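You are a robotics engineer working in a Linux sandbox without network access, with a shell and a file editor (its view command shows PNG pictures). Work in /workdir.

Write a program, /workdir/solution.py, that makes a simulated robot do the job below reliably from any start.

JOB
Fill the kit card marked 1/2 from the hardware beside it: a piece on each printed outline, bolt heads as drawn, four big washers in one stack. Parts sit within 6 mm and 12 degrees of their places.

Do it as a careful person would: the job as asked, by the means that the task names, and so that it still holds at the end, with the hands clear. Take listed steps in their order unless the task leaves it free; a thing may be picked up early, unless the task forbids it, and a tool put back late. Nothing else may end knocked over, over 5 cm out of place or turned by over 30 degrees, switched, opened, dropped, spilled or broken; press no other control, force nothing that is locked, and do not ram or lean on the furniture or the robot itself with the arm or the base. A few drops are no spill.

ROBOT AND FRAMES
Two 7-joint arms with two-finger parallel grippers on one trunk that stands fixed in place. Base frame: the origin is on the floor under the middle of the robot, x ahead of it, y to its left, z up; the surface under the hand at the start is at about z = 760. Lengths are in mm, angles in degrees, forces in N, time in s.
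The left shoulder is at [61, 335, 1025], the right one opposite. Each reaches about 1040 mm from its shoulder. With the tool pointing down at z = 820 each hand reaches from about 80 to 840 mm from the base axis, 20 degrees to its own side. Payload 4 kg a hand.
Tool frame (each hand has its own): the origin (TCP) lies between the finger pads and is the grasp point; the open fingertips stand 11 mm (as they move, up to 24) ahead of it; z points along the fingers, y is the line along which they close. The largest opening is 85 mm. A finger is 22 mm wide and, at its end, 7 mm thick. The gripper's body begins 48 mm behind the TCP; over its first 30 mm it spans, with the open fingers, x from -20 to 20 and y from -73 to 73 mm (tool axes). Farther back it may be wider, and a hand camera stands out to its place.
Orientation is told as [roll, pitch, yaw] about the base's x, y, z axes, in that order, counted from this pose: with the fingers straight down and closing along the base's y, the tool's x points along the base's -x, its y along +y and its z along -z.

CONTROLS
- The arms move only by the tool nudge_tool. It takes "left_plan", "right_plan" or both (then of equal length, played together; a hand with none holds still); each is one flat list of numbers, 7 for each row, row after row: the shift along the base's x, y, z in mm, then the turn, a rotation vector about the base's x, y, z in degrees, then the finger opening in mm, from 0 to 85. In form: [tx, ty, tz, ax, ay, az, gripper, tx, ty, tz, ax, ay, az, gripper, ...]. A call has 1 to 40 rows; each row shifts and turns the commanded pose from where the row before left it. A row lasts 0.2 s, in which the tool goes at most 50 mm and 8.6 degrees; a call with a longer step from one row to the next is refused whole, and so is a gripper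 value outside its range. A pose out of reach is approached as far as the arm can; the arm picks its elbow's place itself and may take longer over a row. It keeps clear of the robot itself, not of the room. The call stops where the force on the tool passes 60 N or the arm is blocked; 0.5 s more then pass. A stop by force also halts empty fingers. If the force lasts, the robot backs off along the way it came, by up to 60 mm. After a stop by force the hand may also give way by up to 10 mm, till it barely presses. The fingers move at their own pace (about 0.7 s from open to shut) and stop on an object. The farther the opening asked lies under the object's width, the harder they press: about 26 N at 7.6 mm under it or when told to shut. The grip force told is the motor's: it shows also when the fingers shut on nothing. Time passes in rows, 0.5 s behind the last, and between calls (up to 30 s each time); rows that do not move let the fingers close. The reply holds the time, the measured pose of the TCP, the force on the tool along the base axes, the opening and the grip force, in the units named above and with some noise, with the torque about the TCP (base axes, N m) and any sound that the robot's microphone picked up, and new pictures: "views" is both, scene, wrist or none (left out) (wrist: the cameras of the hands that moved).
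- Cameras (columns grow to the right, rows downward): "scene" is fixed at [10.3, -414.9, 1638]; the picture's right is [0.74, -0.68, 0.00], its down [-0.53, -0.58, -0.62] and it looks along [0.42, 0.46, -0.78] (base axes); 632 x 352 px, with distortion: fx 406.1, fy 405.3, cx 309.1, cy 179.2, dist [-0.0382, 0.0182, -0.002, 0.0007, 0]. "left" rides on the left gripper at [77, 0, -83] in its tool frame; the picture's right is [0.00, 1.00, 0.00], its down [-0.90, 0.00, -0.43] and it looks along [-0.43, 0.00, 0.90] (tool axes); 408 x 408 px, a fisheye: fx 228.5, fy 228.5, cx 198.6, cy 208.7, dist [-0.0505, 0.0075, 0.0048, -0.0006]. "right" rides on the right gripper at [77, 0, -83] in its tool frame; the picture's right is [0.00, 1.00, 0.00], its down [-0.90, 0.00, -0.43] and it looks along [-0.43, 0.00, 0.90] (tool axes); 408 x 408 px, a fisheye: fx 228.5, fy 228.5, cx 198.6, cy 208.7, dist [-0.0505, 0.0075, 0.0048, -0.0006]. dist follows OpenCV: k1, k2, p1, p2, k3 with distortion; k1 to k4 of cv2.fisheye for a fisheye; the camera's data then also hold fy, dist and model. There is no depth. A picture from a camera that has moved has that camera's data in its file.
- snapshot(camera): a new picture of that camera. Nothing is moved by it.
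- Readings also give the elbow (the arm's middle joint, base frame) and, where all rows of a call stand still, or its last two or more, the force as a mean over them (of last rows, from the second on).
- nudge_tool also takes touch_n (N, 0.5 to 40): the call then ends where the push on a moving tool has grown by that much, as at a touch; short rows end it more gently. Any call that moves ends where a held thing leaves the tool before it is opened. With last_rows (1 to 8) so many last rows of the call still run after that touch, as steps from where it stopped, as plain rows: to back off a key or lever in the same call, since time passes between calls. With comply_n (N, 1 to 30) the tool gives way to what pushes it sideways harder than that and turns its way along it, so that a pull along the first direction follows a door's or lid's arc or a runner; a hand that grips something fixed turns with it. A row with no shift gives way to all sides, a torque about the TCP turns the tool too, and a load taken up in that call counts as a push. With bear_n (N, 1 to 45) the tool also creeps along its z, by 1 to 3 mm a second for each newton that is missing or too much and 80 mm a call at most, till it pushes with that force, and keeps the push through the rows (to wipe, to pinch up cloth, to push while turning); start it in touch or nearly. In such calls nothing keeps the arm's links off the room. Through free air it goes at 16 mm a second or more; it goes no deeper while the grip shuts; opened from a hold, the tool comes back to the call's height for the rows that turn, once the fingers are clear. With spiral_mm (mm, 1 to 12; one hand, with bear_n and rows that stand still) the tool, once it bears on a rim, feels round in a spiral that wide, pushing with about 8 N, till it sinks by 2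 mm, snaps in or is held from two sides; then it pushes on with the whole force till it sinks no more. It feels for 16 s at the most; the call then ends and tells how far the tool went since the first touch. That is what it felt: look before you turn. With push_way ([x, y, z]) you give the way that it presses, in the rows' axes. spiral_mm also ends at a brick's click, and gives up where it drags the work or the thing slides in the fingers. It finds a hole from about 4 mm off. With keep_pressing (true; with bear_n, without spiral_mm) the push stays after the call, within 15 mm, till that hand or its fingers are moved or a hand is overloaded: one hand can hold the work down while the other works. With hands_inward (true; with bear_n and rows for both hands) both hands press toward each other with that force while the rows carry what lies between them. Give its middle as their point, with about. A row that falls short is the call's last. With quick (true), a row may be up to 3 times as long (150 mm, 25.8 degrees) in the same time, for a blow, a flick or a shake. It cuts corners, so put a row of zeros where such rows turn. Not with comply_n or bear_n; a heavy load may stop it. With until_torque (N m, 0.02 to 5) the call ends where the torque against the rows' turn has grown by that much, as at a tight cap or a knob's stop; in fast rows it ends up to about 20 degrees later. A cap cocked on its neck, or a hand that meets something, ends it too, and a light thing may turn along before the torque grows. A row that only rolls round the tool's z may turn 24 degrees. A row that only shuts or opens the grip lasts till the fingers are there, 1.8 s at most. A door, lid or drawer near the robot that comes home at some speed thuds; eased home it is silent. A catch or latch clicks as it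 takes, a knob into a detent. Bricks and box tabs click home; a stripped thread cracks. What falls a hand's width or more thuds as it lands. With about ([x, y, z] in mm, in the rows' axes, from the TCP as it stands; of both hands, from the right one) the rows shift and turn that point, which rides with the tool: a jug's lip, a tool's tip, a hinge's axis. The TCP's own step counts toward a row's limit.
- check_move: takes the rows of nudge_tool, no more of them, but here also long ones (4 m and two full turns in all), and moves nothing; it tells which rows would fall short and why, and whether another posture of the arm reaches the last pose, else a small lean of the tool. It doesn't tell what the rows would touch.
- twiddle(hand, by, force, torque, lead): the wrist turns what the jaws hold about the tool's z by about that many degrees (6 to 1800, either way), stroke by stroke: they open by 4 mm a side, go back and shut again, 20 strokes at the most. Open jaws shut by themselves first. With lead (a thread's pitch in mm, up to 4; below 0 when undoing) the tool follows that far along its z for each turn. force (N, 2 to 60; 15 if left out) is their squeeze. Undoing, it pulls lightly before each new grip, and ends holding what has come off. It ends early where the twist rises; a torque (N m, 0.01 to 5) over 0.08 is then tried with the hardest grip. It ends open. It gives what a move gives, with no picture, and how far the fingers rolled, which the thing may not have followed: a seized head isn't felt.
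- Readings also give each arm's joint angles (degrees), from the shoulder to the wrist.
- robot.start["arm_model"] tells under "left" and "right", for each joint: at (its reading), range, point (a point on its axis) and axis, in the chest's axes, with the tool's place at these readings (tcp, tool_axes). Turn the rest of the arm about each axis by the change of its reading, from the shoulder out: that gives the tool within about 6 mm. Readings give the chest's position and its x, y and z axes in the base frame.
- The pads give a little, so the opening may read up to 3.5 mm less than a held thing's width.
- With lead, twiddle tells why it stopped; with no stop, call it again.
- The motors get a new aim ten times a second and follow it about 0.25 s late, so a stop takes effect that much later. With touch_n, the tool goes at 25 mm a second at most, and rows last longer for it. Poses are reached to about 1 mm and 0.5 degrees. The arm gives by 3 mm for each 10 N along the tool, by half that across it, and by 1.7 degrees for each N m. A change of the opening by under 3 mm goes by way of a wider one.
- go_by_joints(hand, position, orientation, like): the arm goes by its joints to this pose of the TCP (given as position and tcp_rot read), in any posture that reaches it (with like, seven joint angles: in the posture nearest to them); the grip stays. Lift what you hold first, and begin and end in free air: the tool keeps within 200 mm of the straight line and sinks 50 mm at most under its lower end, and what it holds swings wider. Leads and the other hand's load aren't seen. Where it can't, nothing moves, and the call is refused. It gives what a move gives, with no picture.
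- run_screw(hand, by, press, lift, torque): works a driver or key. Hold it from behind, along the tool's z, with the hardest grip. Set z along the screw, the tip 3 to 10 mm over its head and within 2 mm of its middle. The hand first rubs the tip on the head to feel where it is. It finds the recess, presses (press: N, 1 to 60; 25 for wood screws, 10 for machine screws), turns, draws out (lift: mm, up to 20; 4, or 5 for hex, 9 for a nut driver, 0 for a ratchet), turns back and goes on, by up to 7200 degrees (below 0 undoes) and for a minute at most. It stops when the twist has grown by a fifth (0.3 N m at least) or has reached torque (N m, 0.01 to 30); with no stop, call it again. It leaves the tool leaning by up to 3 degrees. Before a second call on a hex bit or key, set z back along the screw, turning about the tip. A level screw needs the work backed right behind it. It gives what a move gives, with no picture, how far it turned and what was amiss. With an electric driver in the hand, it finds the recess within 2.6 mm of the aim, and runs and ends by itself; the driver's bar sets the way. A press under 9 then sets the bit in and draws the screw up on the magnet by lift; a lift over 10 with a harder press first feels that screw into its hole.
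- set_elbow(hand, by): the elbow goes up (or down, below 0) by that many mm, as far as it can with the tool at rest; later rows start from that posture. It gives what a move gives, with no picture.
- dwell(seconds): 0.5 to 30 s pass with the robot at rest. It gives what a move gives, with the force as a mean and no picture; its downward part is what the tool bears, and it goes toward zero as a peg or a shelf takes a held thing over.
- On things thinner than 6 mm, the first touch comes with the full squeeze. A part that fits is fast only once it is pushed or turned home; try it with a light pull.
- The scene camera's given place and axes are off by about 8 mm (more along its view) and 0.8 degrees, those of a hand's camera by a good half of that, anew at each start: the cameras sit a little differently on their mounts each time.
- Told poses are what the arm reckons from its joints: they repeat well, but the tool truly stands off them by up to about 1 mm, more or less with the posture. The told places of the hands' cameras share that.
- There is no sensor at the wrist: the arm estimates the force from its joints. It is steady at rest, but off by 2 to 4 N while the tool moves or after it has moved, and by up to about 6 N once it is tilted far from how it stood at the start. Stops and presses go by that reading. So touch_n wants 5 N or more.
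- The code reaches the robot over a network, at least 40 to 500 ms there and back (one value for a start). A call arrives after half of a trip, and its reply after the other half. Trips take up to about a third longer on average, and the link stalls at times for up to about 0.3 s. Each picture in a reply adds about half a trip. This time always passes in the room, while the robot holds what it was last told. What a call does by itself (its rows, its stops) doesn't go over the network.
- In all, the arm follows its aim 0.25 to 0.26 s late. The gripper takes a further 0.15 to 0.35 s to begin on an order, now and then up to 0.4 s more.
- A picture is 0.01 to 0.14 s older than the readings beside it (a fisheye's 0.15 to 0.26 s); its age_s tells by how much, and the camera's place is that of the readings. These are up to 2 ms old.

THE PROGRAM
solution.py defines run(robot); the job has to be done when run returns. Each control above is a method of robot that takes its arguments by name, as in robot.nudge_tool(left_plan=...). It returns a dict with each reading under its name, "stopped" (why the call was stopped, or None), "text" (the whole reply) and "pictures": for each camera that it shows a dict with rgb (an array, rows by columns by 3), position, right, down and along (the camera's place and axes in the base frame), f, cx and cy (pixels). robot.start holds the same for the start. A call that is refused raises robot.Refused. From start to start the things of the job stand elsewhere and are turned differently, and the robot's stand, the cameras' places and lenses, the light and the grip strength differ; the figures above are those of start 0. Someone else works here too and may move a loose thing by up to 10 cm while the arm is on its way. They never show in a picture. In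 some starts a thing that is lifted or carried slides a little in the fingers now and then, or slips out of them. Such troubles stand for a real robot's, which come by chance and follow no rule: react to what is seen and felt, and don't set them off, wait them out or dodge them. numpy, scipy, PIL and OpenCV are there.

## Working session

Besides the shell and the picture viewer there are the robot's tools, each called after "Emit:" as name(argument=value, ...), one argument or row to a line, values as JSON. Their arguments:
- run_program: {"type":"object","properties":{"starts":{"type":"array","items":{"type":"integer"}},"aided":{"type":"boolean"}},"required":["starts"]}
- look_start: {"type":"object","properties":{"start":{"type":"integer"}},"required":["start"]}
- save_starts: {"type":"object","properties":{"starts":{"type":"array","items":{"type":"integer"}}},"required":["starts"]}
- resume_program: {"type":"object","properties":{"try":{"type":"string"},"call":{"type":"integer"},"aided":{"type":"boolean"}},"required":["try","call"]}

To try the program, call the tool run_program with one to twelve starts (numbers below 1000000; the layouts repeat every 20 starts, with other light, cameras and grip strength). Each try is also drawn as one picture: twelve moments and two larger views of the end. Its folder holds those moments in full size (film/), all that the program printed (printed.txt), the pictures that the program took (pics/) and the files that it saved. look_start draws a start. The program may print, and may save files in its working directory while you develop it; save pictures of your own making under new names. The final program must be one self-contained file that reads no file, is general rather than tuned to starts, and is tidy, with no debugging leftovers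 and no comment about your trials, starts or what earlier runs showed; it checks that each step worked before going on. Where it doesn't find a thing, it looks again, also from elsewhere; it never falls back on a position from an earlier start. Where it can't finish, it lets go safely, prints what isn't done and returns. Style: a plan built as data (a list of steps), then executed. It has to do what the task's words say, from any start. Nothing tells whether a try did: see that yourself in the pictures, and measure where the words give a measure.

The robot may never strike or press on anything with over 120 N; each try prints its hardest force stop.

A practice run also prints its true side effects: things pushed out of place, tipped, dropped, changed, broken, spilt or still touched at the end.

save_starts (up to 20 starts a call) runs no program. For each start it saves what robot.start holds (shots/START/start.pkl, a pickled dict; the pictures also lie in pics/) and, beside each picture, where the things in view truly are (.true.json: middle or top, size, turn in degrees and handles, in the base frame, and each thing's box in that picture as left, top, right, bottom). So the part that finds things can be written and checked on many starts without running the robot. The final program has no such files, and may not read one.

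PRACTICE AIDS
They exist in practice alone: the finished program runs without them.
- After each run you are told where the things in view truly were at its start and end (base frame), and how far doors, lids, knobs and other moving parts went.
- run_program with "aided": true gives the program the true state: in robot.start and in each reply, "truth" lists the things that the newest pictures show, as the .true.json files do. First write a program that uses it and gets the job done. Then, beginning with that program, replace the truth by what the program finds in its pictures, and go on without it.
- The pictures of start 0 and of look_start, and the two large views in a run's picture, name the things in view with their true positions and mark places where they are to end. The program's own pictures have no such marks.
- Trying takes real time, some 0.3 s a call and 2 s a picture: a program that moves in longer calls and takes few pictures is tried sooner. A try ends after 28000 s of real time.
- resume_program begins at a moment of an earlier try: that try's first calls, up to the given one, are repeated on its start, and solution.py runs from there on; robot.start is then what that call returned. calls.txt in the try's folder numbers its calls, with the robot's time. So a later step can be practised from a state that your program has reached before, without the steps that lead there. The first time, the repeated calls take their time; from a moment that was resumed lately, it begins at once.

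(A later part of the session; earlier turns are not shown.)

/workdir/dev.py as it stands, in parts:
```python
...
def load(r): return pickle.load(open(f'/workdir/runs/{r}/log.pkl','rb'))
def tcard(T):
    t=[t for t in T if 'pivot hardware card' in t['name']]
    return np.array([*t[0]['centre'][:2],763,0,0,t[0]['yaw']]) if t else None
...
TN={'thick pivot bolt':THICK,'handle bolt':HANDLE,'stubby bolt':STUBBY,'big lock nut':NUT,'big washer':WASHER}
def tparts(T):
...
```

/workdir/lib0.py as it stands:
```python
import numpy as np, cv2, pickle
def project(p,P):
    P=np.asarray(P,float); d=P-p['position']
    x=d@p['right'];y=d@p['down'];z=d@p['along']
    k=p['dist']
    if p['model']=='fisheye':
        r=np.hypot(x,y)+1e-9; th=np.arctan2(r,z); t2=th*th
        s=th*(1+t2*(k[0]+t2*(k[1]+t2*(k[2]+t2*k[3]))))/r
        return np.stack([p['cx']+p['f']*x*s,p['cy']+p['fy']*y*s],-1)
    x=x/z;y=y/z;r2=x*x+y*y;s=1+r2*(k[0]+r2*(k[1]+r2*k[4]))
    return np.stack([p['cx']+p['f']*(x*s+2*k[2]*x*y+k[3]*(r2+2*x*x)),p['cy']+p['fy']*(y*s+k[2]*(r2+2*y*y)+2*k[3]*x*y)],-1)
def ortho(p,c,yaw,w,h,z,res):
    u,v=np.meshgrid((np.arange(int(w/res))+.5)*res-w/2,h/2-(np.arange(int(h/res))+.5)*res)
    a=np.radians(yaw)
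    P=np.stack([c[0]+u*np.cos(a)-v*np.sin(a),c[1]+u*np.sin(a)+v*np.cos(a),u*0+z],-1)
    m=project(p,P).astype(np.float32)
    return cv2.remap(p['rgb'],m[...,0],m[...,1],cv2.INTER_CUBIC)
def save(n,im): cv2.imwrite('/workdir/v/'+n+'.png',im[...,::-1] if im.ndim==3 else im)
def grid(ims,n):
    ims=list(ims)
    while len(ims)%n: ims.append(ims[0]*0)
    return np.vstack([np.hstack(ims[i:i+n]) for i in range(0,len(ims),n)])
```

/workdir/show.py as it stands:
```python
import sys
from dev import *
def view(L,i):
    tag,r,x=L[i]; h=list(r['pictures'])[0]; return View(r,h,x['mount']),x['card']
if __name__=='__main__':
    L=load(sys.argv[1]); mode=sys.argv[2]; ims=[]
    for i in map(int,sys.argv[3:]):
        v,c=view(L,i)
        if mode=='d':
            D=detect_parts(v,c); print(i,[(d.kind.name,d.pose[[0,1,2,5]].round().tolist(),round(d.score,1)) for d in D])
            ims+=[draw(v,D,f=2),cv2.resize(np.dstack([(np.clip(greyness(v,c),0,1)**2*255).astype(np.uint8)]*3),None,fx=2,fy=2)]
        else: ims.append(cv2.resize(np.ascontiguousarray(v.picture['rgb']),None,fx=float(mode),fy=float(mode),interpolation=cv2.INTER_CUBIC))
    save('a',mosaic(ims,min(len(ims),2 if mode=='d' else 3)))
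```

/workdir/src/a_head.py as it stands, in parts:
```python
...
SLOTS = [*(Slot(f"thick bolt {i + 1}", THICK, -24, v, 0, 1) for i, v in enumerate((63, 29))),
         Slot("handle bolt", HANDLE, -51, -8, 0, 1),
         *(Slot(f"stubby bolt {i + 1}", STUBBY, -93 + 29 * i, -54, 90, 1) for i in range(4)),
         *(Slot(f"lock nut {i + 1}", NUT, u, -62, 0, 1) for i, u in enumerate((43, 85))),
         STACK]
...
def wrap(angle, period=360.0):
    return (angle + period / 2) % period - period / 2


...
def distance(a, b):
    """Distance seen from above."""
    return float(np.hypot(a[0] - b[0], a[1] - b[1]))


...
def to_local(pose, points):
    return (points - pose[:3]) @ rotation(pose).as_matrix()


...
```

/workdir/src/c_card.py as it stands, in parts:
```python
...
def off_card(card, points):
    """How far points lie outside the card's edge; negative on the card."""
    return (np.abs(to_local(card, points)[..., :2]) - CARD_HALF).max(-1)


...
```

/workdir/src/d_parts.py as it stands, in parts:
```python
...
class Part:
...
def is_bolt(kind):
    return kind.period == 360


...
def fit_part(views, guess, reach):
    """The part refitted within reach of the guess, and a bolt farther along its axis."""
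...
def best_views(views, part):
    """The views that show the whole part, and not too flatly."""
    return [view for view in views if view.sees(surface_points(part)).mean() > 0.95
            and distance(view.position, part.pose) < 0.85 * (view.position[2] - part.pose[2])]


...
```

Emit:
run_program(
  starts=[1,2,3,4,5,6],
  aided=true,
)

```text
start 1: the program ran to its end; ended at 1564 s after 551 calls; force stops 0; side effects: none; picture: runs/010_start1/film.png
truly, at the start (base frame, mm): pivot hardware card middle [427.0, -96.0, 761.0], turned 98.0 degrees; thick pivot bolt middle [435.0, 75.0, 770.0], turned 3.0 degrees; thick pivot bolt middle [399.0, 173.0, 770.0], turned 19.0 degrees; handle bolt middle [382.0, 296.0, 768.0], turned 171.0 degrees; stubby bolt middle [355.0, -287.0, 768.0], turned -11.0 degrees; stubby bolt middle [365.0, -339.0, 768.0], turned 17.0 degrees; stubby bolt middle [368.0, -392.0, 768.0], turned 16.0 degrees; stubby bolt middle [454.0, -327.0, 768.0], turned 13.0 degrees; big lock nut middle [484.0, -459.0, 768.0], turned -91.0 degrees; big lock nut middle [426.0, -379.0, 768.0], turned 19.0 degrees; big washer middle [545.0, -316.0, 781.0], turned -89.0 degrees; big washer middle [546.0, -366.0, 781.0], turned -89.0 degrees; big washer middle [547.0, -416.0, 781.0], turned -89.0 degrees; big washer middle [548.0, -466.0, 781.0], turned -89.0 degrees; battery fan vanes middle [739.0, 192.0, 1025.0], turned to 0.0 degrees (shut 0.0, open 180.0); small washer middle [615.0, -96.0, 765.0], turned 145.0 degrees
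truly, at the end (base frame, mm): pivot hardware card middle [427.0, -96.0, 761.0], turned 98.0 degrees; thick pivot bolt middle [401.0, -124.0, 773.0], turned 98.0 degrees; thick pivot bolt middle [368.0, -129.0, 773.0], turned 98.0 degrees; handle bolt middle [442.0, -145.0, 770.0], turned 98.0 degrees; stubby bolt middle [481.0, -93.0, 770.0], turned -173.0 degrees; stubby bolt middle [486.0, -119.0, 770.0], turned -171.0 degrees; stubby bolt middle [488.0, -149.0, 770.0], turned -175.0 degrees; stubby bolt middle [493.0, -179.0, 770.0], turned -172.0 degrees; big lock nut middle [484.0, -456.0, 768.0], turned -94.0 degrees; big lock nut middle [483.0, -45.0, 771.0], turned 39.0 degrees; big washer middle [549.0, -318.0, 781.0], turned -87.0 degrees; big washer middle [546.0, -366.0, 781.0], turned -89.0 degrees; big washer middle [547.0, -416.0, 781.0], turned -89.0 degrees; big washer middle [548.0, -466.0, 781.0], turned -89.0 degrees; washer strip middle [547.0, -391.0, 770.0], turned -89.0 degrees; battery fan vanes middle [739.0, 192.0, 1025.0], turned to 0.0 degrees (shut 0.0, open 180.0)
truly, parts that move: battery fan vanes turns from 0 (shut) to 180 (open) degrees: 0 at the start, 0 to 0 on the way, 0 at the end
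calibrate: the right hand stopped short (out of reach)
lock nut 2: the right hand stopped short (out of reach); looking again
fill: the right hand stopped short (out of reach)
washer stack: the right hand stopped short (out of reach); looking again
fill: the right hand stopped short (out of reach)
stubby bolt 3: the card is not in sight; looking again
fill: the right hand stopped short (out of reach)
stubby bolt 2: the card is not in sight; looking again
fill: the right hand stopped short (out of reach)
inspect: the right hand stopped short (out of reach)
lock nut 2: the right hand stopped short (out of reach); looking again
fill: the right hand stopped short (out of reach)
lock nut 1: the right hand stopped short (out of reach); looking again
fill: the right hand stopped short (out of reach)
washer stack: the right hand stopped short (out of reach); looking again
fill: the right hand stopped short (out of reach)
stubby bolt 3: the card is not in sight; looking again
fill: the right hand stopped short (out of reach)
stubby bolt 2: the card is not in sight; looking again
fill: the right hand stopped short (out of reach)
calibrate: the right hand stopped short (out of reach)
lock nut 2: the right hand stopped short (out of reach); looking again
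fill: the right hand stopped short (out of reach)
washer stack: the right hand stopped short (out of reach); looking again
fill: the right hand stopped short (out of reach)
stubby bolt 2: the card is not in sight; looking again
fill: the right hand stopped short (out of reach)
inspect: the right hand stopped short (out of reach)
lock nut 2: the right hand stopped short (out of reach); looking again
fill: the right hand stopped short (out of reach)
washer stack: the right hand stopped short (out of reach); looking again
fill: the right hand stopped short (out of reach)
calibrate: the right hand stopped short (out of reach)
lock nut 2: the right hand stopped short (out of reach); looking again
fill: the right hand stopped short (out of reach)
washer stack: the right hand stopped short (out of reach); looking again
fill: the right hand stopped short (out of reach)
inspect: the right hand stopped short (out of reach)
lock nut 2: the right hand stopped short (out of reach); looking again
fill: the right hand stopped short (out of reach)
washer stack: the right hand stopped short (out of reach); looking again
fill: the right hand stopped short (out of reach)
Not done: lock nut 2, washer stack
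calls 552 pics 264

start 2: the program ran to its end; ended at 530 s after 191 calls; force stops 0; side effects: none; picture: runs/010_start2/film.png
truly, at the start (base frame, mm): pivot hardware card middle [387.0, -52.0, 761.0], turned -94.0 degrees; thick pivot bolt middle [385.0, 125.0, 770.0], turned 3.0 degrees; thick pivot bolt middle [380.0, 185.0, 770.0], turned -2.0 degrees; handle bolt middle [386.0, 326.0, 768.0], turned 170.0 degrees; stubby bolt middle [300.0, -235.0, 768.0], turned -14.0 degrees; stubby bolt middle [298.0, -289.0, 768.0], turned 28.0 degrees; stubby bolt middle [307.0, -369.0, 768.0], turned -13.0 degrees; stubby bolt middle [402.0, -271.0, 768.0], turned 44.0 degrees; big lock nut middle [403.0, -339.0, 768.0], turned 73.0 degrees; big lock nut middle [322.0, -415.0, 768.0], turned -160.0 degrees; big washer middle [471.0, -234.0, 781.0], turned -89.0 degrees; big washer middle [472.0, -284.0, 781.0], turned -89.0 degrees; big washer middle [473.0, -334.0, 781.0], turned -89.0 degrees; big washer middle [474.0, -384.0, 781.0], turned -89.0 degrees; thin long bolt middle [693.0, -521.0, 815.0], turned 109.0 degrees; thin long bolt middle [651.0, -540.0, 780.0], turned -42.0 degrees
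truly, at the end (base frame, mm): pivot hardware card middle [387.0, -52.0, 761.0], turned -94.0 degrees; thick pivot bolt middle [455.0, -33.0, 773.0], turned -94.0 degrees; thick pivot bolt middle [419.0, -31.0, 773.0], turned -94.0 degrees; handle bolt middle [383.0, -3.0, 770.0], turned -94.0 degrees; stubby bolt middle [339.0, 47.0, 770.0], turned -6.0 degrees; stubby bolt middle [336.0, -12.0, 770.0], turned -6.0 degrees; stubby bolt middle [334.0, -43.0, 770.0], turned -3.0 degrees; stubby bolt middle [337.0, 17.0, 770.0], turned -5.0 degrees; big lock nut middle [323.0, -91.0, 771.0], turned 86.0 degrees; big lock nut middle [321.0, -134.0, 771.0], turned -154.0 degrees; big washer middle [380.0, -140.0, 764.0], turned -94.0 degrees; big washer middle [380.0, -139.0, 767.0], turned -95.0 degrees; big washer middle [380.0, -139.0, 770.0], turned -95.0 degrees; big washer middle [380.0, -139.0, 773.0], turned -95.0 degrees; washer strip middle [472.0, -309.0, 770.0], turned -89.0 degrees; battery fan vanes middle [689.0, 242.0, 1025.0], turned to 0.0 degrees (shut 0.0, open 180.0)
truly, parts that move: battery fan vanes turns from 0 (shut) to 180 (open) degrees: 0 at the start, 0 to 0 on the way, 0 at the end
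The card is filled.
calls 192 pics 65

start 3: the program ran to its end; ended at 487 s after 181 calls; force stops 0; side effects: none; picture: runs/010_start3/film.png
truly, at the start (base frame, mm): pivot hardware card middle [508.0, -18.0, 761.0], turned -92.0 degrees; thick pivot bolt middle [481.0, 176.0, 770.0], turned -19.0 degrees; thick pivot bolt middle [497.0, 252.0, 770.0], turned -179.0 degrees; handle bolt middle [523.0, 306.0, 768.0], turned 6.0 degrees; stubby bolt middle [412.0, -185.0, 768.0], turned -6.0 degrees; stubby bolt middle [428.0, -235.0, 768.0], turned 6.0 degrees; stubby bolt middle [502.0, -332.0, 768.0], turned -17.0 degrees; stubby bolt middle [493.0, -185.0, 768.0], turned 51.0 degrees; big lock nut middle [528.0, -245.0, 768.0], turned -50.0 degrees; big lock nut middle [380.0, -339.0, 768.0], turned -87.0 degrees; big washer middle [585.0, -222.0, 781.0], turned -87.0 degrees; big washer middle [588.0, -272.0, 781.0], turned -87.0 degrees; big washer middle [590.0, -322.0, 781.0], turned -87.0 degrees; big washer middle [592.0, -371.0, 781.0], turned -87.0 degrees; washer strip middle [589.0, -297.0, 770.0], turned -87.0 degrees; thin long bolt middle [751.0, -490.0, 780.0], turned -42.0 degrees
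truly, at the end (base frame, mm): pivot hardware card middle [508.0, -18.0, 761.0], turned -92.0 degrees; thick pivot bolt middle [575.0, 3.0, 773.0], turned -91.0 degrees; thick pivot bolt middle [539.0, 5.0, 773.0], turned -92.0 degrees; handle bolt middle [502.0, 33.0, 770.0], turned -92.0 degrees; stubby bolt middle [456.0, 47.0, 770.0], turned -2.0 degrees; stubby bolt middle [454.0, 22.0, 770.0], turned -3.0 degrees; stubby bolt middle [455.0, -10.0, 770.0], turned -2.0 degrees; stubby bolt middle [458.0, 77.0, 770.0], turned -2.0 degrees; big lock nut middle [444.0, -59.0, 771.0], turned -31.0 degrees; big lock nut middle [443.0, -102.0, 771.0], turned -93.0 degrees; big washer middle [503.0, -105.0, 764.0], turned -92.0 degrees; big washer middle [503.0, -104.0, 767.0], turned -93.0 degrees; big washer middle [503.0, -104.0, 770.0], turned -92.0 degrees; big washer middle [503.0, -104.0, 773.0], turned -92.0 degrees; washer strip middle [589.0, -297.0, 770.0], turned -87.0 degrees
truly, parts that move: battery fan vanes turns from 0 (shut) to 180 (open) degrees: 0 at the start, 0 to 0 on the way, 0 at the end
The card is filled.
calls 182 pics 62

start 4: the program ran to its end; ended at 457 s after 181 calls; force stops 0; side effects: none; picture: runs/010_start4/film.png
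truly, at the start (base frame, mm): pivot hardware card middle [339.0, -113.0, 761.0], turned -91.0 degrees; thick pivot bolt middle [335.0, 75.0, 770.0], turned 3.0 degrees; thick pivot bolt middle [330.0, 135.0, 770.0], turned -2.0 degrees; handle bolt middle [341.0, 235.0, 768.0], turned 160.0 degrees; stubby bolt middle [253.0, -272.0, 768.0], turned -20.0 degrees; stubby bolt middle [275.0, -338.0, 768.0], turned 5.0 degrees; stubby bolt middle [283.0, -408.0, 768.0], turned -3.0 degrees; stubby bolt middle [329.0, -276.0, 768.0], turned 20.0 degrees; big lock nut middle [355.0, -347.0, 768.0], turned 153.0 degrees; big lock nut middle [245.0, -470.0, 768.0], turned 38.0 degrees; big washer middle [453.0, -312.0, 781.0], turned -87.0 degrees; big washer middle [455.0, -362.0, 781.0], turned -87.0 degrees; big washer middle [458.0, -412.0, 781.0], turned -87.0 degrees; big washer middle [460.0, -462.0, 781.0], turned -87.0 degrees; battery fan vanes middle [639.0, 192.0, 1025.0], turned to 0.0 degrees (shut 0.0, open 180.0); thin long bolt middle [643.0, -571.0, 815.0], turned 109.0 degrees
truly, at the end (base frame, mm): pivot hardware card middle [339.0, -113.0, 761.0], turned -91.0 degrees; thick pivot bolt middle [401.0, -92.0, 773.0], turned -92.0 degrees; thick pivot bolt middle [368.0, -92.0, 773.0], turned -91.0 degrees; handle bolt middle [332.0, -62.0, 770.0], turned -91.0 degrees; stubby bolt middle [285.0, -106.0, 770.0], turned -1.0 degrees; stubby bolt middle [287.0, -48.0, 770.0], turned -1.0 degrees; stubby bolt middle [286.0, -77.0, 770.0], turned -1.0 degrees; stubby bolt middle [288.0, -20.0, 770.0], turned -1.0 degrees; big lock nut middle [276.0, -155.0, 771.0], turned 149.0 degrees; big lock nut middle [274.0, -198.0, 771.0], turned 89.0 degrees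; big washer middle [334.0, -200.0, 764.0], turned -92.0 degrees; big washer middle [334.0, -201.0, 773.0], turned -91.0 degrees; washer strip middle [456.0, -387.0, 770.0], turned -87.0 degrees; battery fan vanes middle [639.0, 192.0, 1025.0], turned to 0.0 degrees (shut 0.0, open 180.0); battery fan middle [612.0, 224.0, 959.0], turned 40.0 degrees; rusty small nut middle [575.0, 45.0, 769.0], turned 135.0 degrees
truly, parts that move: battery fan vanes turns from 0 (shut) to 180 (open) degrees: 0 at the start, 0 to 0 on the way, 0 at the end
The card is filled.
calls 182 pics 62

start 5: the program ran to its end; ended at 439 s after 181 calls; force stops 0; side effects: none; picture: runs/010_start5/film.png
truly, at the start (base frame, mm): pivot hardware card middle [561.0, 22.0, 761.0], turned -93.0 degrees; thick pivot bolt middle [535.0, 225.0, 770.0], turned 3.0 degrees; thick pivot bolt middle [530.0, 285.0, 770.0], turned -2.0 degrees; handle bolt middle [511.0, 397.0, 768.0], turned 123.0 degrees; stubby bolt middle [450.0, -136.0, 768.0], turned -2.0 degrees; stubby bolt middle [456.0, -191.0, 768.0], turned 5.0 degrees; stubby bolt middle [461.0, -282.0, 768.0], turned 9.0 degrees; stubby bolt middle [536.0, -165.0, 768.0], turned 21.0 degrees; big lock nut middle [569.0, -227.0, 768.0], turned 132.0 degrees; big lock nut middle [494.0, -348.0, 768.0], turned -25.0 degrees; big washer middle [635.0, -158.0, 781.0], turned -83.0 degrees; big washer middle [641.0, -208.0, 781.0], turned -83.0 degrees; big washer middle [647.0, -257.0, 781.0], turned -83.0 degrees; big washer middle [652.0, -307.0, 781.0], turned -83.0 degrees; washer strip middle [644.0, -232.0, 770.0], turned -83.0 degrees; reject bin middle [790.0, 175.0, 805.0], turned 90.0 degrees
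truly, at the end (base frame, mm): pivot hardware card middle [561.0, 22.0, 761.0], turned -93.0 degrees; thick pivot bolt middle [628.0, 39.0, 773.0], turned -94.0 degrees; thick pivot bolt middle [592.0, 43.0, 773.0], turned -93.0 degrees; handle bolt middle [556.0, 73.0, 770.0], turned -94.0 degrees; stubby bolt middle [508.0, 30.0, 770.0], turned -3.0 degrees; stubby bolt middle [511.0, 90.0, 770.0], turned -3.0 degrees; stubby bolt middle [511.0, 60.0, 770.0], turned -3.0 degrees; stubby bolt middle [514.0, 120.0, 770.0], turned -6.0 degrees; big lock nut middle [497.0, -18.0, 771.0], turned 146.0 degrees; big lock nut middle [495.0, -60.0, 771.0], turned -33.0 degrees; big washer middle [555.0, -66.0, 764.0], turned -94.0 degrees; big washer middle [555.0, -66.0, 767.0], turned -94.0 degrees; big washer middle [555.0, -66.0, 770.0], turned -94.0 degrees; big washer middle [555.0, -66.0, 773.0], turned -94.0 degrees; washer strip middle [644.0, -232.0, 770.0], turned -83.0 degrees
truly, parts that move: battery fan vanes turns from 0 (shut) to 180 (open) degrees: 0 at the start, 0 to 0 on the way, 0 at the end
The card is filled.
calls 182 pics 62

start 6: the program ran to its end; ended at 563 s after 221 calls; force stops 0; side effects: none; picture: runs/010_start6/film.png
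truly, at the start (base frame, mm): pivot hardware card middle [352.0, 105.0, 761.0], turned -85.0 degrees; thick pivot bolt middle [335.0, 275.0, 770.0], turned 3.0 degrees; thick pivot bolt middle [330.0, 335.0, 770.0], turned -2.0 degrees; handle bolt middle [323.0, 504.0, 768.0], turned 168.0 degrees; stubby bolt middle [281.0, -83.0, 768.0], turned -8.0 degrees; stubby bolt middle [316.0, -137.0, 768.0], turned 17.0 degrees; stubby bolt middle [346.0, -246.0, 768.0], turned -34.0 degrees; stubby bolt middle [362.0, -68.0, 768.0], turned 29.0 degrees; big lock nut middle [426.0, -290.0, 768.0], turned -26.0 degrees; big lock nut middle [207.0, -152.0, 768.0], turned 147.0 degrees; big washer middle [465.0, -74.0, 781.0], turned -101.0 degrees; big washer middle [456.0, -123.0, 781.0], turned -101.0 degrees; big washer middle [447.0, -172.0, 781.0], turned -101.0 degrees; big washer middle [437.0, -221.0, 781.0], turned -101.0 degrees; battery fan vanes middle [638.0, 392.0, 1025.0], turned to 0.0 degrees (shut 0.0, open 180.0); reject bin middle [590.0, 225.0, 805.0], turned 90.0 degrees
truly, at the end (base frame, mm): pivot hardware card middle [352.0, 105.0, 761.0], turned -85.0 degrees; thick pivot bolt middle [413.0, 135.0, 773.0], turned -85.0 degrees; thick pivot bolt middle [379.0, 132.0, 773.0], turned -86.0 degrees; handle bolt middle [340.0, 155.0, 770.0], turned -85.0 degrees; stubby bolt middle [293.0, 164.0, 770.0], turned 4.0 degrees; stubby bolt middle [295.0, 138.0, 770.0], turned 2.0 degrees; stubby bolt middle [298.0, 106.0, 770.0], turned 4.0 degrees; stubby bolt middle [291.0, 194.0, 770.0], turned 5.0 degrees; big lock nut middle [294.0, 57.0, 771.0], turned -26.0 degrees; big lock nut middle [207.0, -152.0, 768.0], turned 147.0 degrees; big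 washer middle [356.0, 16.0, 764.0], turned -127.0 degrees; big washer middle [356.0, 18.0, 767.0], turned -110.0 degrees; big washer middle [356.0, 18.0, 770.0], turned -105.0 degrees; big washer middle [356.0, 17.0, 773.0], turned -112.0 degrees; washer strip middle [451.0, -148.0, 770.0], turned -101.0 degrees; battery fan vanes middle [638.0, 392.0, 1025.0], turned to 0.0 degrees (shut 0.0, open 180.0)
truly, parts that move: battery fan vanes turns from 0 (shut) to 180 (open) degrees: 0 at the start, 0 to 0 on the way, 0 at the end; battery fan speed dial turns from 0 (shut) to 120 (open) degrees: 0 at the start, 0 to 0 on the way, 0 at the end
Not done: lock nut 2
calls 222 pics 105
```

```bash
cd /workdir && python ev.py 010 | cut -c1-400; python - <<'E'
from dev import *
L=load('010_start1')
for i in range(44,58):
    tag,r,_=L[i]; print(i,tag,r['time_s'],r['right_position'],r['right_tcp_rot'],r['right_joint angles'],r['right_elbow'])
print(L[50][1]['text'][:1200])
E
sed -n 51,52p runs/010_start1/calls.txt | cut -c1-300
```

```text
010_start1 False th 0.5/0 th 0.7/0 ha 0.4/0 st 1.6/0 st 3.2/-3 st 4.2/1 st 1.5/-1 lo 0.6/1 lo 42.3/1 BAD(z0,t0) wa 335.5 BAD(z16,t0) wa 379.1 BAD(z14,t0) wa 426.8 BAD(z10,t0) wa 474.9 BAD(z8,t0) [(186, 'fill/withdraw/lower', 'stopped in row 10 (right hand): the force on the tool change'), (275, 'fill/withdraw/lower', 'stopped in row 9 (right hand): the force on the tool changed'), (305, 'fill/with
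    probes []
010_start2 True th 3.5/0 th 1.7/0 ha 2.5/0 st 2.5/-2 st 1.5/-1 st 1.4/-2 st 0.9/1 lo 1.0/0 lo 2.3/0 wa 1.7 wa 1.1 wa 1.1 wa 1.1 []
    probes [789.2, 792.6, 795.3, 798.2, 798.3]
010_start3 True th 3.3/1 th 1.2/0 ha 0.3/0 st 0.7/0 st 0.9/0 st 3.4/-1 st 0.8/0 lo 0.6/1 lo 1.2/-1 wa 0.1 wa 0.9 wa 0.9 wa 0.9 []
    probes [789.4, 792.5, 795.1, 798.2, 798.2]
010_start4 True th 2.4/-1 th 2.5/0 ha 0.2/0 st 1.7/0 st 0.9/0 st 0.4/0 st 0.1/0 lo 0.3/0 lo 1.9/0 wa 1.5 wa 1.8 wa 1.8 wa 1.8 []
    probes [789.4, 792.2, 795.2, 798.2, 798.1]
010_start5 True th 4.6/-1 th 1.6/0 ha 0.5/-1 st 3.1/-3 st 1.4/0 st 2.1/0 st 1.0/0 lo 0.3/-1 lo 0.5/0 wa 1.3 wa 1.3 wa 1.3 wa 1.3 []
    probes [789.0, 791.9, 794.9, 797.6, 797.7]
010_start6 False th 0.7/0 th 0.6/-1 ha 0.4/0 st 1.4/0 st 0.4/-1 st 2.8/-3 st 0.4/-1 lo 0.2/-1 lo 42.2/-1 BAD(z-0,t0) wa 2.7 wa 1.6 wa 1.6 wa 2.0 []
    probes [789.8, 792.8, 795.6, 798.3, 798.6]
44 inspect/look_from/look 134.2 [329.8, -400.0, 1030.1] [-0.1, 0.0, -180.0] [100.8, -49.3, 58.8, 113.3, 40.6, 95.8, -48.6] [127.0, -639.3, 1303.1]
45 inspect/look_from/look 136.4 [329.8, -400.0, 1030.1] [-0.1, 0.0, -180.0] [100.8, -49.3, 58.8, 113.3, 40.6, 95.8, -48.6] [127.0, -639.3, 1303.1]
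46 park 149.2 [329.8, -400.0, 1030.0] [-0.2, 0.0, -180.0] [100.8, -49.4, 58.8, 113.3, 40.6, 95.8, -48.6] [127.0, -639.3, 1303.1]
47 calibrate/look_from/look 152.4 [395.8, -96.1, 909.7] [-0.1, 0.0, -179.9] [165.7, -45.9, 101.5, 107.1, 48.5, 69.9, -80.5] [351.8, -390.9, 1322.1]
48 calibrate/look_from/look 156.3 [416.6, -80.3, 855.0] [0.4, 0.0, 100.1] [175.4, -44.2, 121.0, 105.7, 44.8, 57.5, -153.7] [350.1, -338.0, 1329.9]
49 calibrate/look_from/look 160.2 [389.0, -171.2, 879.4] [0.0, 0.0, 179.7] [153.1, -50.9, 95.2, 117.5, 55.7, 69.3, -82.5] [352.9, -465.1, 1295.1]
50 calibrate/look_from/look 164.0 [416.2, -110.3, 854.7] [-0.1, -0.2, -100.1] [164.5, -67.3, 88.9, 109.3, 68.0, 83.8, -12.9] [434.9, -422.0, 1193.0]
51 calibrate/look_from/look 167.3 [389.9, -32.9, 921.8] [-0.2, 0.2, -170.9] [175.4, -58.5, 89.2, 99.7, 59.0, 85.4, -85.0] [414.9, -347.0, 1250.0]
52 survey/look_from/look 170.3 [413.6, -297.5, 930.4] [-0.2, 0.0, -179.9] [131.8, -61.1, 75.2, 114.6, 57.7, 89.9, -70.1] [311.0, -596.1, 1233.9]
53 survey/look_from/look 172.9 [414.4, -456.9, 929.9] [-0.2, 0.0, -179.9] [111.1, -68.4, 70.8, 110.9, 62.6, 98.8, -47.7] [209.0, -690.1, 1184.9]
54 survey/look_from/look 175.5 [339.0, -386.6, 929.7] [0.0, 0.1, -179.9] [111.8, -62.6, 65.2, 125.7, 53.8, 91.9, -64.1] [206.1, -670.9, 1223.0]
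55 transfer/look_down_on/look 188.7 [371.3, -395.1, 860.3] [0.2, 0.0, -162.1] [116.8, -73.3, 73.8, 127.2, 67.2, 92.4, -48.9] [250.1, -684.1, 1150.9]
56 fill/improve/transfer 191.1 [423.8, -378.5, 825.8] [0.3, -0.1, -159.9] [123.8, -77.8, 80.6, 120.8, 74.8, 91.9, -45.7] [296.9, -665.1, 1120.0]
57 improve/transfer/lower 194.1 [423.9, -378.7, 785.6] [-0.2, 0.3, -159.9] [123.8, -82.3, 84.7, 122.7, 80.8, 90.0, -46.8] [301.0, -670.1, 1087.0]
time_s: 164.0
left_position: [330.2, 203.5, 1029.9]
left_tcp_rot: [0.1, 0.0, 180.0]
left_contact_force: [1.7, 2.7, 1.3]
left_mean force: [1.69, 2.48, 1.23]
left_moment: [-0.37, 0.31, -0.12]
left_gripper_width: 85.1
left_gripper_force: 0.0
left_joint angles: [37.4, -0.1, 12.8, 109.8, -0.1, 70.2, -24.6]
left_elbow: [64.2, 334.0, 1446.2]
right_position: [416.2, -110.3, 854.7]
right_tcp_rot: [-0.1, -0.2, -100.1]
right_contact_force: [0.2, 0.8, 0.5]
right_mean force: [0.22, 1.0, 0.64]
right_moment: [-0.13, -0.06, 0.05]
right_gripper_width: 85.1
right_gripper_force: 0.1
right_joint angles: [164.5, -67.3, 88.9, 109.3, 68.0, 83.8, -12.9]
right_elbow: [434.9, -422.0, 1193.0]
right joints allow a turn about the tool's z of: [190.0, -190.0]
chest position: [-0.1, 0.1, 1024.8]
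chest axes: [[1.0, 0.0, 0.0], [0.0, 1.0, 0.0], [0.0, 0.0, 1.0]]
51 167.3 s nudge_tool
52 170.3 s nudge_tool
```

```bash
cd /workdir && python - <<'E'
from dev import *
for s in range(20):
    r=pickle.load(open(f'shots/{s}/start.pkl','rb'))
    print(s,np.round(r['left_position']),np.round(r['left_joint angles']),np.round(r['right_position']),np.round(r['right_joint angles']))
m=r['arm_model']['right']; print(m)
for d in sorted(glob.glob('runs/010*')+glob.glob('runs/009*')):
    L=load(d[5:])
    for h in('left','right'):
        J=np.array([r[h+'_joint angles'] for _,r,_ in L]); E=np.array([r[h+'_elbow'] for _,r,_ in L])
        print(d[9:],h[0],'park',J[2].round().astype(int),'min',J.min(0).round().astype(int),'max',J.max(0).round().astype(int),E[:,2].min())
E
```

```text
0 [ 444.  121. 1043.] [  7.  21. -31.  84.  11.  78. 141.] [ 454. -299. 1059.] [-45.  32. -81.  89.  32.  86. 143.]
1 [ 541.  -51. 1079.] [ 35.  48. -15.  28.  12. 105. 138.] [ 477. -448. 1092.] [  28.   26.   71.   80.  -25.   91. -139.]
2 [ 376.   16. 1017.] [ 44.  20.  -0.  87.   0.  73. 135.] [ 501. -592. 1044.] [ -14.   30.   30.   70.  -15.   84. -138.]
3 [ 375.   30. 1025.] [ 40.  19.  -5.  88.   2.  74. 135.] [ 546. -421. 1009.] [  26.   39.   68.   80.  -36.   85. -139.]
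4 [ 376.  -12. 1085.] [ 48.  21.   2.  73.  -1.  86. 134.] [ 439. -532. 1080.] [   0.   18.   40.   82.  -12.   84. -140.]
5 [ 510.  186. 1013.] [-11.  31. -48.  81.  23.  78. 143.] [ 452. -302. 1035.] [-46.  38. -88.  93.  38.  87. 136.]
6 [ 496.  223. 1023.] [ -8.  24. -32.  85.  13.  75. 155.] [ 420. -188. 1082.] [-14.  15. -47.  87.  11.  82. 147.]
7 [ 448.  104. 1046.] [  9.  23. -31.  82.  12.  79. 139.] [ 484. -248. 1047.] [-27.  28. -59.  84.  24.  82. 147.]
8 [ 447.  108. 1032.] [ 13.  22. -24.  84.   9.  76. 142.] [ 467. -389. 1014.] [  43.   32.   81.   96.  -32.   80. -137.]
9 [ 452.   84. 1055.] [ 18.  23. -21.  78.   8.  81. 141.] [ 430. -398. 1013.] [  47.   28.   85.  102.  -28.   78. -136.]
10 [ 455.   65. 1074.] [ 17.  25. -27.  72.  11.  86. 137.] [ 462. -286. 1034.] [-42.  38. -85.  91.  38.  86. 136.]
11 [ 448.  104. 1084.] [ 13.  21. -26.  76.   9.  85. 142.] [ 456. -296. 1094.] [-44.  30. -80.  83.  29.  91. 146.]
12 [ 480.  255. 1077.] [ -7.  18. -23.  81.   7.  82. 163.] [ 442. -130. 1060.] [  1.  21. -38.  83.  13.  80. 140.]
13 [ 517.  165. 1003.] [ -0.  30. -33.  80.  17.  75. 146.] [ 410. -210. 1101.] [-33.  20. -73.  86.  20.  88. 140.]
14 [ 374.   29. 1041.] [ 40.  18.  -5.  86.   2.  76. 135.] [ 470. -428. 1028.] [  26.   22.   57.   92.  -19.   76. -147.]
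15 [ 544.    1. 1064.] [ 30.  41. -10.  45.   7.  95. 142.] [ 401. -438. 1059.] [  47.   22.   90.   98.  -22.   82. -134.]
16 [ 376.   24. 1040.] [ 39.  19.  -7.  85.   2.  76. 134.] [ 527. -512. 1001.] [   6.   33.   47.   79.  -24.   78. -139.]
17 [ 376.   21. 1003.] [ 32.  22. -18.  89.   7.  70. 129.] [ 366. -475. 1075.] [  -0.    4.   27.   98.   -2.   79. -152.]
18 [ 376.   -8. 1099.] [ 34.  22. -20.  70.   7.  89. 127.] [ 471. -414. 1039.] [  39.   33.   83.   91.  -32.   86. -134.]
19 [ 443.  124. 1095.] [  3.  21. -37.  76.  12.  87. 140.] [ 476. -263. 1062.] [-36.  34. -78.  84.  33.  88. 139.]
{'at': [-35.63, 34.04, -77.77, 83.82, 33.2, 88.28, 139.23], 'range': [[-175.0, 175.0], [-126.0, 126.0], [-175.0, 175.0], [2.0, 145.0], [-175.0, 175.0], [-117.0, 117.0], [-175.0, 175.0]], 'point': [[60.0, -330.0, -128.4], [56.9, -334.4, 0.0], [148.9, -408.2, 174.3], [241.2, -472.7, 352.1], [395.5, -332.5, 349.6], [475.6, -263.2, 346.6], [475.7, -262.9, 179.1]], 'axis': [[0.0, 0.0, 1.0], [0.5825, 0.8128, 0.0], [-0.455, 0.3261, -0.8286], [-0.5348, 0.6439, 0.5471], [-0.7568, -0.653, 0.0287], [-0.6533, 0.7571, -0.0003], [-0.0011, -0.0006, 1.0]], 'slides': [False, False, False, False, False, False, False], 'tcp': [475.8, -262.8, 37.1], 'tool_axes': [[-1.0, -0.0003, -0.0011], [-0.0003, 1.0, 0.0006], [0.0011, 0.0006, -1.0]]}
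start0 l park [-19   0  -2 116   0  64  16] min [ -33    0  -44   66   -4   34 -115] max [ 41  56   5 116  44  78 141] 1260.1
start0 r park [-85   4 -70 114   4  64  13] min [ -85    1  -81   67    1   36 -133] max [ 27  65 -25 129  64  86 143] 1206.0
start1 l park [  3  -3  17 112   1  70  14] min [  -9   -3  -44   28  -14   21 -121] max [ 65  57  20 134  41 105 138] 1254.1
start1 r park [101 -50  59 113  41  96 -49] min [  28  -87   54   80  -25   54 -176] max [176  26 121 139  84 106 116] 1053.9
start2 l park [ 14  -3  28 112   2  70  13] min [  -6   -3  -27   77  -23   22 -120] max [ 66  48  28 133  24  73 135] 1305.2
start2 r park [ -3  -2  11 112   1  71  14] min [ -37   -4  -32   70  -30   11 -138] max [ 61  41  34 144  23  84  96] 1344.1
start3 l park [ 10  -3  23 113   1  70  13] min [   5   -4  -19   64  -26   35 -112] max [ 53  53  29 113  21  74 135] 1275.9
start3 r park [112   6 135 113  -4  71  25] min [  12  -23   22   72  -64   24 -139] max [112  63 135 130  22  85 135] 1212.0
start4 l park [ 18  -4  31 113   2  70  13] min [   9   -4  -27   59  -23   18 -132] max [ 75  58  31 138  24  86 134] 1247.9
start4 r park [ 11  -3  25 113   2  70  13] min [ -11  -14  -18   82  -57   14 -140] max [ 90  43  71 144  14  84 118] 1327.8
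start5 l park [-47  -2 -31 111  -1  70  17] min [ -52   -3  -59   59   -2   44 -127] max [ 36  66 -14 112  59  79 143] 1201.1
start5 r park [-119    3 -104  110    2   70   14] min [-165  -64 -151   50  -56   41  -93] max [-46  38 -74 120  38  87 141] 1202.0
start6 l park [-33  -2 -18 112  -1  70  16] min [ -77   -4  -57   85   -7   16 -134] max [ 51  44  27 141  49  75 155] 1330.1
start6 r park [-40  -2 -24 111  -1  70  17] min [ -44   -2  -63   69   -1   20 -148] max [ 54  56 -15 136  55  82 147] 1264.1
```

```bash
cd /workdir && cat > hist.py <<'E'
import sys
from dev import *
for d in sorted(sum([glob.glob(f'/workdir/runs/{a}*') for a in sys.argv[2:]],[])):
    L=pickle.load(open(d+'/log.pkl','rb'))
    for s in SLOTS:
        if not s.name.startswith(sys.argv[1]): continue
        H=[];c=None
        for i,(tag,r,_) in enumerate(L):
            T=r.get('truth',[]); c=tcard(T) if tcard(T) is not None else c
            for t in T:
                if TN.get(t['name']) is s.kind and c is not None:
                    p=to_local(c,np.array(t['centre'],float)); e=(p[:2]-[s.u,s.v]).round(1).tolist()+[round(wrap(t['yaw']-c[5]-s.turn,s.kind.period))]
                    if np.hypot(*e[:2])<12 and (not H or H[-1][2]!=e or (H[-1][1]=='air')!=(p[2]>25)): H.append((i,'air' if p[2]>25 else '',e))
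        print(d.split('_')[-1],s.name,' '.join(f'{i}{a}:{e}' for i,a,e in H))
E
python hist.py thick 010_start[2-6];python hist.py stubby 010_start[235]; grep -h -m2 plan_grasp runs/010_start[2-6]/out.txt | cut -c1-150 | sed -n '2~2p'; grep BELIEF runs/010_start5/out.txt | head -3; grep -n "survey.* r " runs/010_start6/out.txt | cut -c1-100;  python show.py 010_start6 d 54
```

```text
start2 thick bolt 1 17air:[0.5, 0.5, 1] 18:[0.5, 0.5, 1] 29:[0.3, 3.5, 0]
start2 thick bolt 2 27air:[-0.2, 1.4, 0] 28:[0.8, 1.5, 0]
start3 thick bolt 1 17air:[0.8, 0.2, 0] 18:[-0.2, 0.2, 0] 19:[0.8, 0.2, 0] 29:[0.7, 3.2, 1]
start3 thick bolt 2 27air:[1.0, 0.2, 0] 28:[-0.1, 1.2, 0]
start4 thick bolt 1 17air:[1.9, 0.6, 0] 18:[0.9, -1.4, 0] 19:[1.9, -1.4, -1]
start4 thick bolt 2 27air:[1.5, -1.4, 0] 28:[2.5, -0.4, 0]
start5 thick bolt 1 17air:[2.6, 1.0, 0] 18:[2.7, -0.0, 0] 19:[2.7, -0.0, -1] 29:[3.5, 3.0, -1]
start5 thick bolt 2 27air:[1.4, 0.9, 0] 28:[1.4, 0.9, 0]
start6 thick bolt 1 17air:[0.5, 1.3, 0] 18:[-0.6, 0.4, 0]
start6 thick bolt 2 27air:[-0.5, 0.3, -1] 28:[-0.5, 0.3, -1]
start2 stubby bolt 1 60air:[0.5, 0.4, 1] 61:[1.6, -0.5, 1] 62:[1.6, -0.5, 0] 72:[-2.4, -0.8, -2]
start2 stubby bolt 2 70air:[0.7, -0.6, 0] 71:[1.6, -0.5, 0] 72:[0.7, -0.6, 1] 82:[-1.3, -0.7, -1]
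start2 stubby bolt 3 80air:[1.7, -0.5, 1] 81:[1.6, 0.5, 1] 82:[0.7, 0.5, 1] 92:[-1.3, 0.3, -2]
start2 stubby bolt 4 90air:[0.7, 0.5, 1] 91:[0.7, 0.5, 1]
start3 stubby bolt 1 60air:[-0.2, -0.3, 0] 61:[-0.2, 0.7, 0]
start3 stubby bolt 2 70air:[-0.1, -0.3, 0] 71:[0.9, -0.2, 0]
start3 stubby bolt 3 80air:[-1.1, -1.3, 0] 81:[-1.1, -1.3, 0] 92:[-3.1, -1.4, -1]
start3 stubby bolt 4 90air:[-0.1, 0.8, 0] 91:[-0.1, 0.8, 0]
start5 stubby bolt 1 70air:[-0.4, 1.0, 0] 71:[-0.4, 2.0, -1] 82:[-2.4, 1.9, -3]
start5 stubby bolt 2 80air:[-0.2, -0.4, 0] 81:[-1.3, 0.5, 0]
start5 stubby bolt 3 90air:[-0.3, 1.1, 0] 91:[-0.3, 2.1, 0]
start5 stubby bolt 4 51air:[-0.2, 0.6, -1] 52:[0.8, 0.7, -1] 53:[0.8, 0.7, 0]
     plan_grasp ([379.2, 124.3, 785.2, 0.0, 0.0, 182.7], [452.9, -27.3, 788.4, 0.0, 0.0, 86.3], 32) 0.0s
     plan_grasp ([474.3, 175.7, 787.1, -5.0, 0.0, 160.5], [570.7, 9.5, 790.3, -5.0, 0.0, 87.7], 32) 0.2s
     plan_grasp ([326.7, 76.0, 785.2, 0.0, 0.0, 182.8], [401.8, -83.7, 788.4, 0.0, 0.0, 88.7], 32) 0.0s
     plan_grasp ([528.0, 221.8, 788.9, -10.0, 0.0, 183.0], [622.9, 47.9, 792.1, -10.0, 0.0, 86.4], 32) 0.3s
     plan_grasp ([329.6, 274.9, 785.2, 0.0, 0.0, 182.8], [413.0, 140.0, 788.4, 0.0, 0.0, 94.5], 32) 0.0s
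BELIEF thick bolt 1 [1.0, 2.2] -0.75
BELIEF thick bolt 2 [0.0, -0.2] 0.25
BELIEF handle bolt [-0.6, -0.4] 0.19
126:52 survey/look_from/look r 157.5 [341.4, -94.7, 930.4] [-0.2, 0.1, -179.8] F [0.3, 0.3, 0.5] w 8
127:53 survey/look_from/look r 159.8 [341.7, -254.7, 929.8] [0.2, -0.1, 179.9] F [0.0, -0.2, 0.8] w 
128:54 survey/look_from/look r 162.1 [267.2, -185.0, 930.6] [0.2, -0.1, 179.9] F [0.3, -1.3, 1.0] w 
430:189 survey/look_from/look r 470.0 [270.8, -64.0, 910.4] [-0.1, 0.0, -180.0] F [-0.5, 0.6, -0.2] 
431:190 survey/look_from/look r 472.7 [271.1, -294.5, 909.9] [-0.1, 0.0, -179.9] F [1.0, -0.3, 0.5] 
432:191 survey/look_from/look r 474.9 [361.6, -335.0, 930.3] [-0.1, 0.0, -179.9] F [-0.3, -0.4, 0.9]
433:192 survey/look_from/look r 477.2 [361.1, -163.7, 909.8] [0.1, -0.1, 179.9] F [-0.3, -1.0, 0.7] 
530:214 survey/look_from/look r 543.2 [342.1, -94.7, 930.0] [0.0, 0.1, 179.8] F [0.1, 0.1, 1.6] w 84
531:215 survey/look_from/look r 545.5 [341.8, -254.5, 930.0] [0.1, -0.1, 179.9] F [0.5, 0.0, 0.5] w 
532:216 survey/look_from/look r 547.8 [266.0, -184.8, 930.0] [0.1, -0.1, 179.9] F [1.0, -0.1, 0.5] w
54 [('lock nut', [426.0, -288.0, 768.0, 0.0], 2.8), ('stubby bolt', [348.0, -246.0, 768.0, 325.0], 2.4), ('washer', [437.0, -221.0, 782.0, 0.0], 3.5), ('washer', [446.0, -171.0, 782.0, 0.0], 3.4), ('stubby bolt', [316.0, -137.0, 768.0, 17.0], 2.5), ('washer', [455.0, -123.0, 782.0, 0.0], 3.1), ('stubby bolt', [281.0, -82.0, 768.0, 354.0], 2.6), ('washer', [464.0, -74.0, 782.0, 0.0], 3.0), ('stubby bolt', [363.0, -68.0, 768.0, 29.0], 2.3)]
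```

View /workdir/v/a.png

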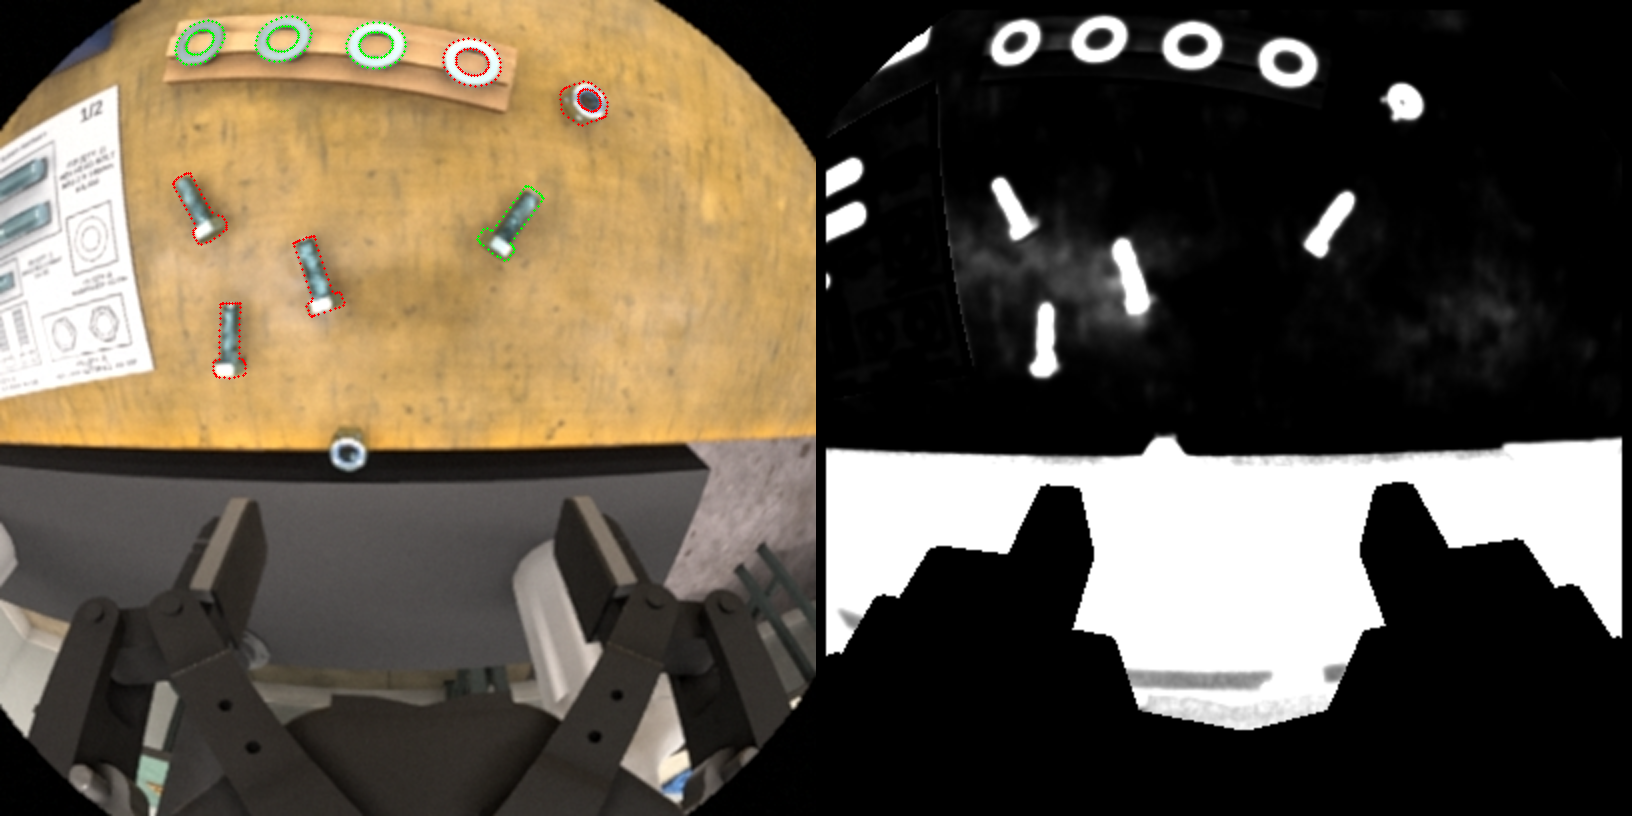

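```bash
cd /workdir && cat > t_bias.py <<'E'
from dev import *
from show import view
R={}
for d in sorted(glob.glob('runs/010_start[2-6]')+glob.glob('runs/009*')):
    L=load(d[5:])
    for i,(tag,r,x) in enumerate(L):
        if not r['pictures'] or not any(k in tag for k in('look_down_on','inspect','survey')): continue
        v,c=view(L,i)
        for t in tparts(r['truth']):
            if not is_bolt(t.kind) or not best_views([v],t): continue
            close='look_down' in tag and distance(t.pose,v.position)<35
            if 'look_down' in tag and not close: continue
            row=[]
            for dt,dh in((0,0),(1,0),(2,0),(1,.7),(2,.7),(3,0)):
                (a,b,s,n),(a2,b2,_,e)=t.kind.drums
                k=t.kind._replace(drums=((a,b,s+dh,n),(a2,b2,n,e-dt)))
                f=fit_part([v],Part(k,t.pose),3); row+=[to_local(t.pose,f.pose[:3])[0],f.score]
            R.setdefault((t.kind.name,'card' if off_card(c,t.pose[:3])<0 else 'wood','close' if close else 'far'),[]).append(row)
np.set_printoptions(precision=2)
for k in sorted(R):
    A=np.array(R[k]); print(k,len(A),'mean',A[:,::2].mean(0),'sd',A[:,::2].std(0),'score',A[:,1::2].mean(0))
E
time python t_bias.py
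```

```text
('handle bolt', 'card', 'close') 18 mean [-0.88 -0.35  0.1  -0.65 -0.14  0.64] sd [0.66 0.69 0.72 0.67 0.74 0.76] score [2.32 2.43 2.49 2.49 2.5  2.47]
('handle bolt', 'card', 'far') 86 mean [-1.14 -0.92 -0.51 -1.06 -0.49  0.19] sd [1.3  1.63 1.62 1.53 1.55 1.57] score [2.29 2.33 2.34 2.34 2.34 2.33]
('handle bolt', 'wood', 'close') 6 mean [-0.03  0.32  0.61 -0.06  0.23  0.93] sd [0.77 0.71 0.72 0.71 0.66 0.66] score [2.51 2.6  2.63 2.66 2.65 2.6 ]
('handle bolt', 'wood', 'far') 16 mean [0.16 0.44 0.88 0.21 0.56 1.24] sd [0.96 1.01 1.1  1.11 1.06 1.07] score [2.66 2.71 2.73 2.74 2.76 2.74]
('stubby bolt', 'card', 'close') 30 mean [-0.71 -0.17  0.37 -0.43  0.17  0.91] sd [0.51 0.4  0.49 0.46 0.57 0.56] score [2.58 2.63 2.63 2.63 2.59 2.56]
('stubby bolt', 'card', 'far') 213 mean [0.15 0.62 0.89 0.3  0.52 1.09] sd [0.65 0.72 0.89 0.77 0.98 1.1 ] score [2.31 2.33 2.33 2.33 2.33 2.32]
('stubby bolt', 'wood', 'close') 21 mean [-0.19  0.    0.28 -0.47 -0.17  0.52] sd [0.55 0.61 0.56 0.58 0.58 0.64] score [2.61 2.67 2.67 2.71 2.66 2.6 ]
('stubby bolt', 'wood', 'far') 70 mean [-0.54 -0.13  0.25 -0.51 -0.14  0.62] sd [0.7  0.71 0.72 0.75 0.71 0.68] score [2.61 2.67 2.71 2.71 2.74 2.72]
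('thick bolt', 'card', 'close') 12 mean [-2.28 -1.22 -0.38 -1.2  -0.41  0.45] sd [0.88 0.86 0.75 0.79 0.74 0.75] score [2.26 2.29 2.33 2.31 2.34 2.33]
('thick bolt', 'card', 'far') 172 mean [-1.02 -0.54  0.   -0.76 -0.25  0.55] sd [0.82 0.65 0.59 0.59 0.58 0.61] score [2.32 2.39 2.44 2.43 2.47 2.46]
('thick bolt', 'wood', 'close') 12 mean [-0.58 -0.14  0.31 -0.42 -0.07  0.71] sd [0.88 0.85 0.84 0.88 0.88 0.86] score [2.66 2.77 2.84 2.84 2.88 2.85]
('thick bolt', 'wood', 'far') 34 mean [-0.69 -0.22  0.28 -0.52 -0.05  0.73] sd [0.94 0.9  0.87 0.91 0.92 0.92] score [2.71 2.76 2.79 2.79 2.8  2.79]
real	1m1.363s
user	1m1.376s
sys	0m0.156s
```

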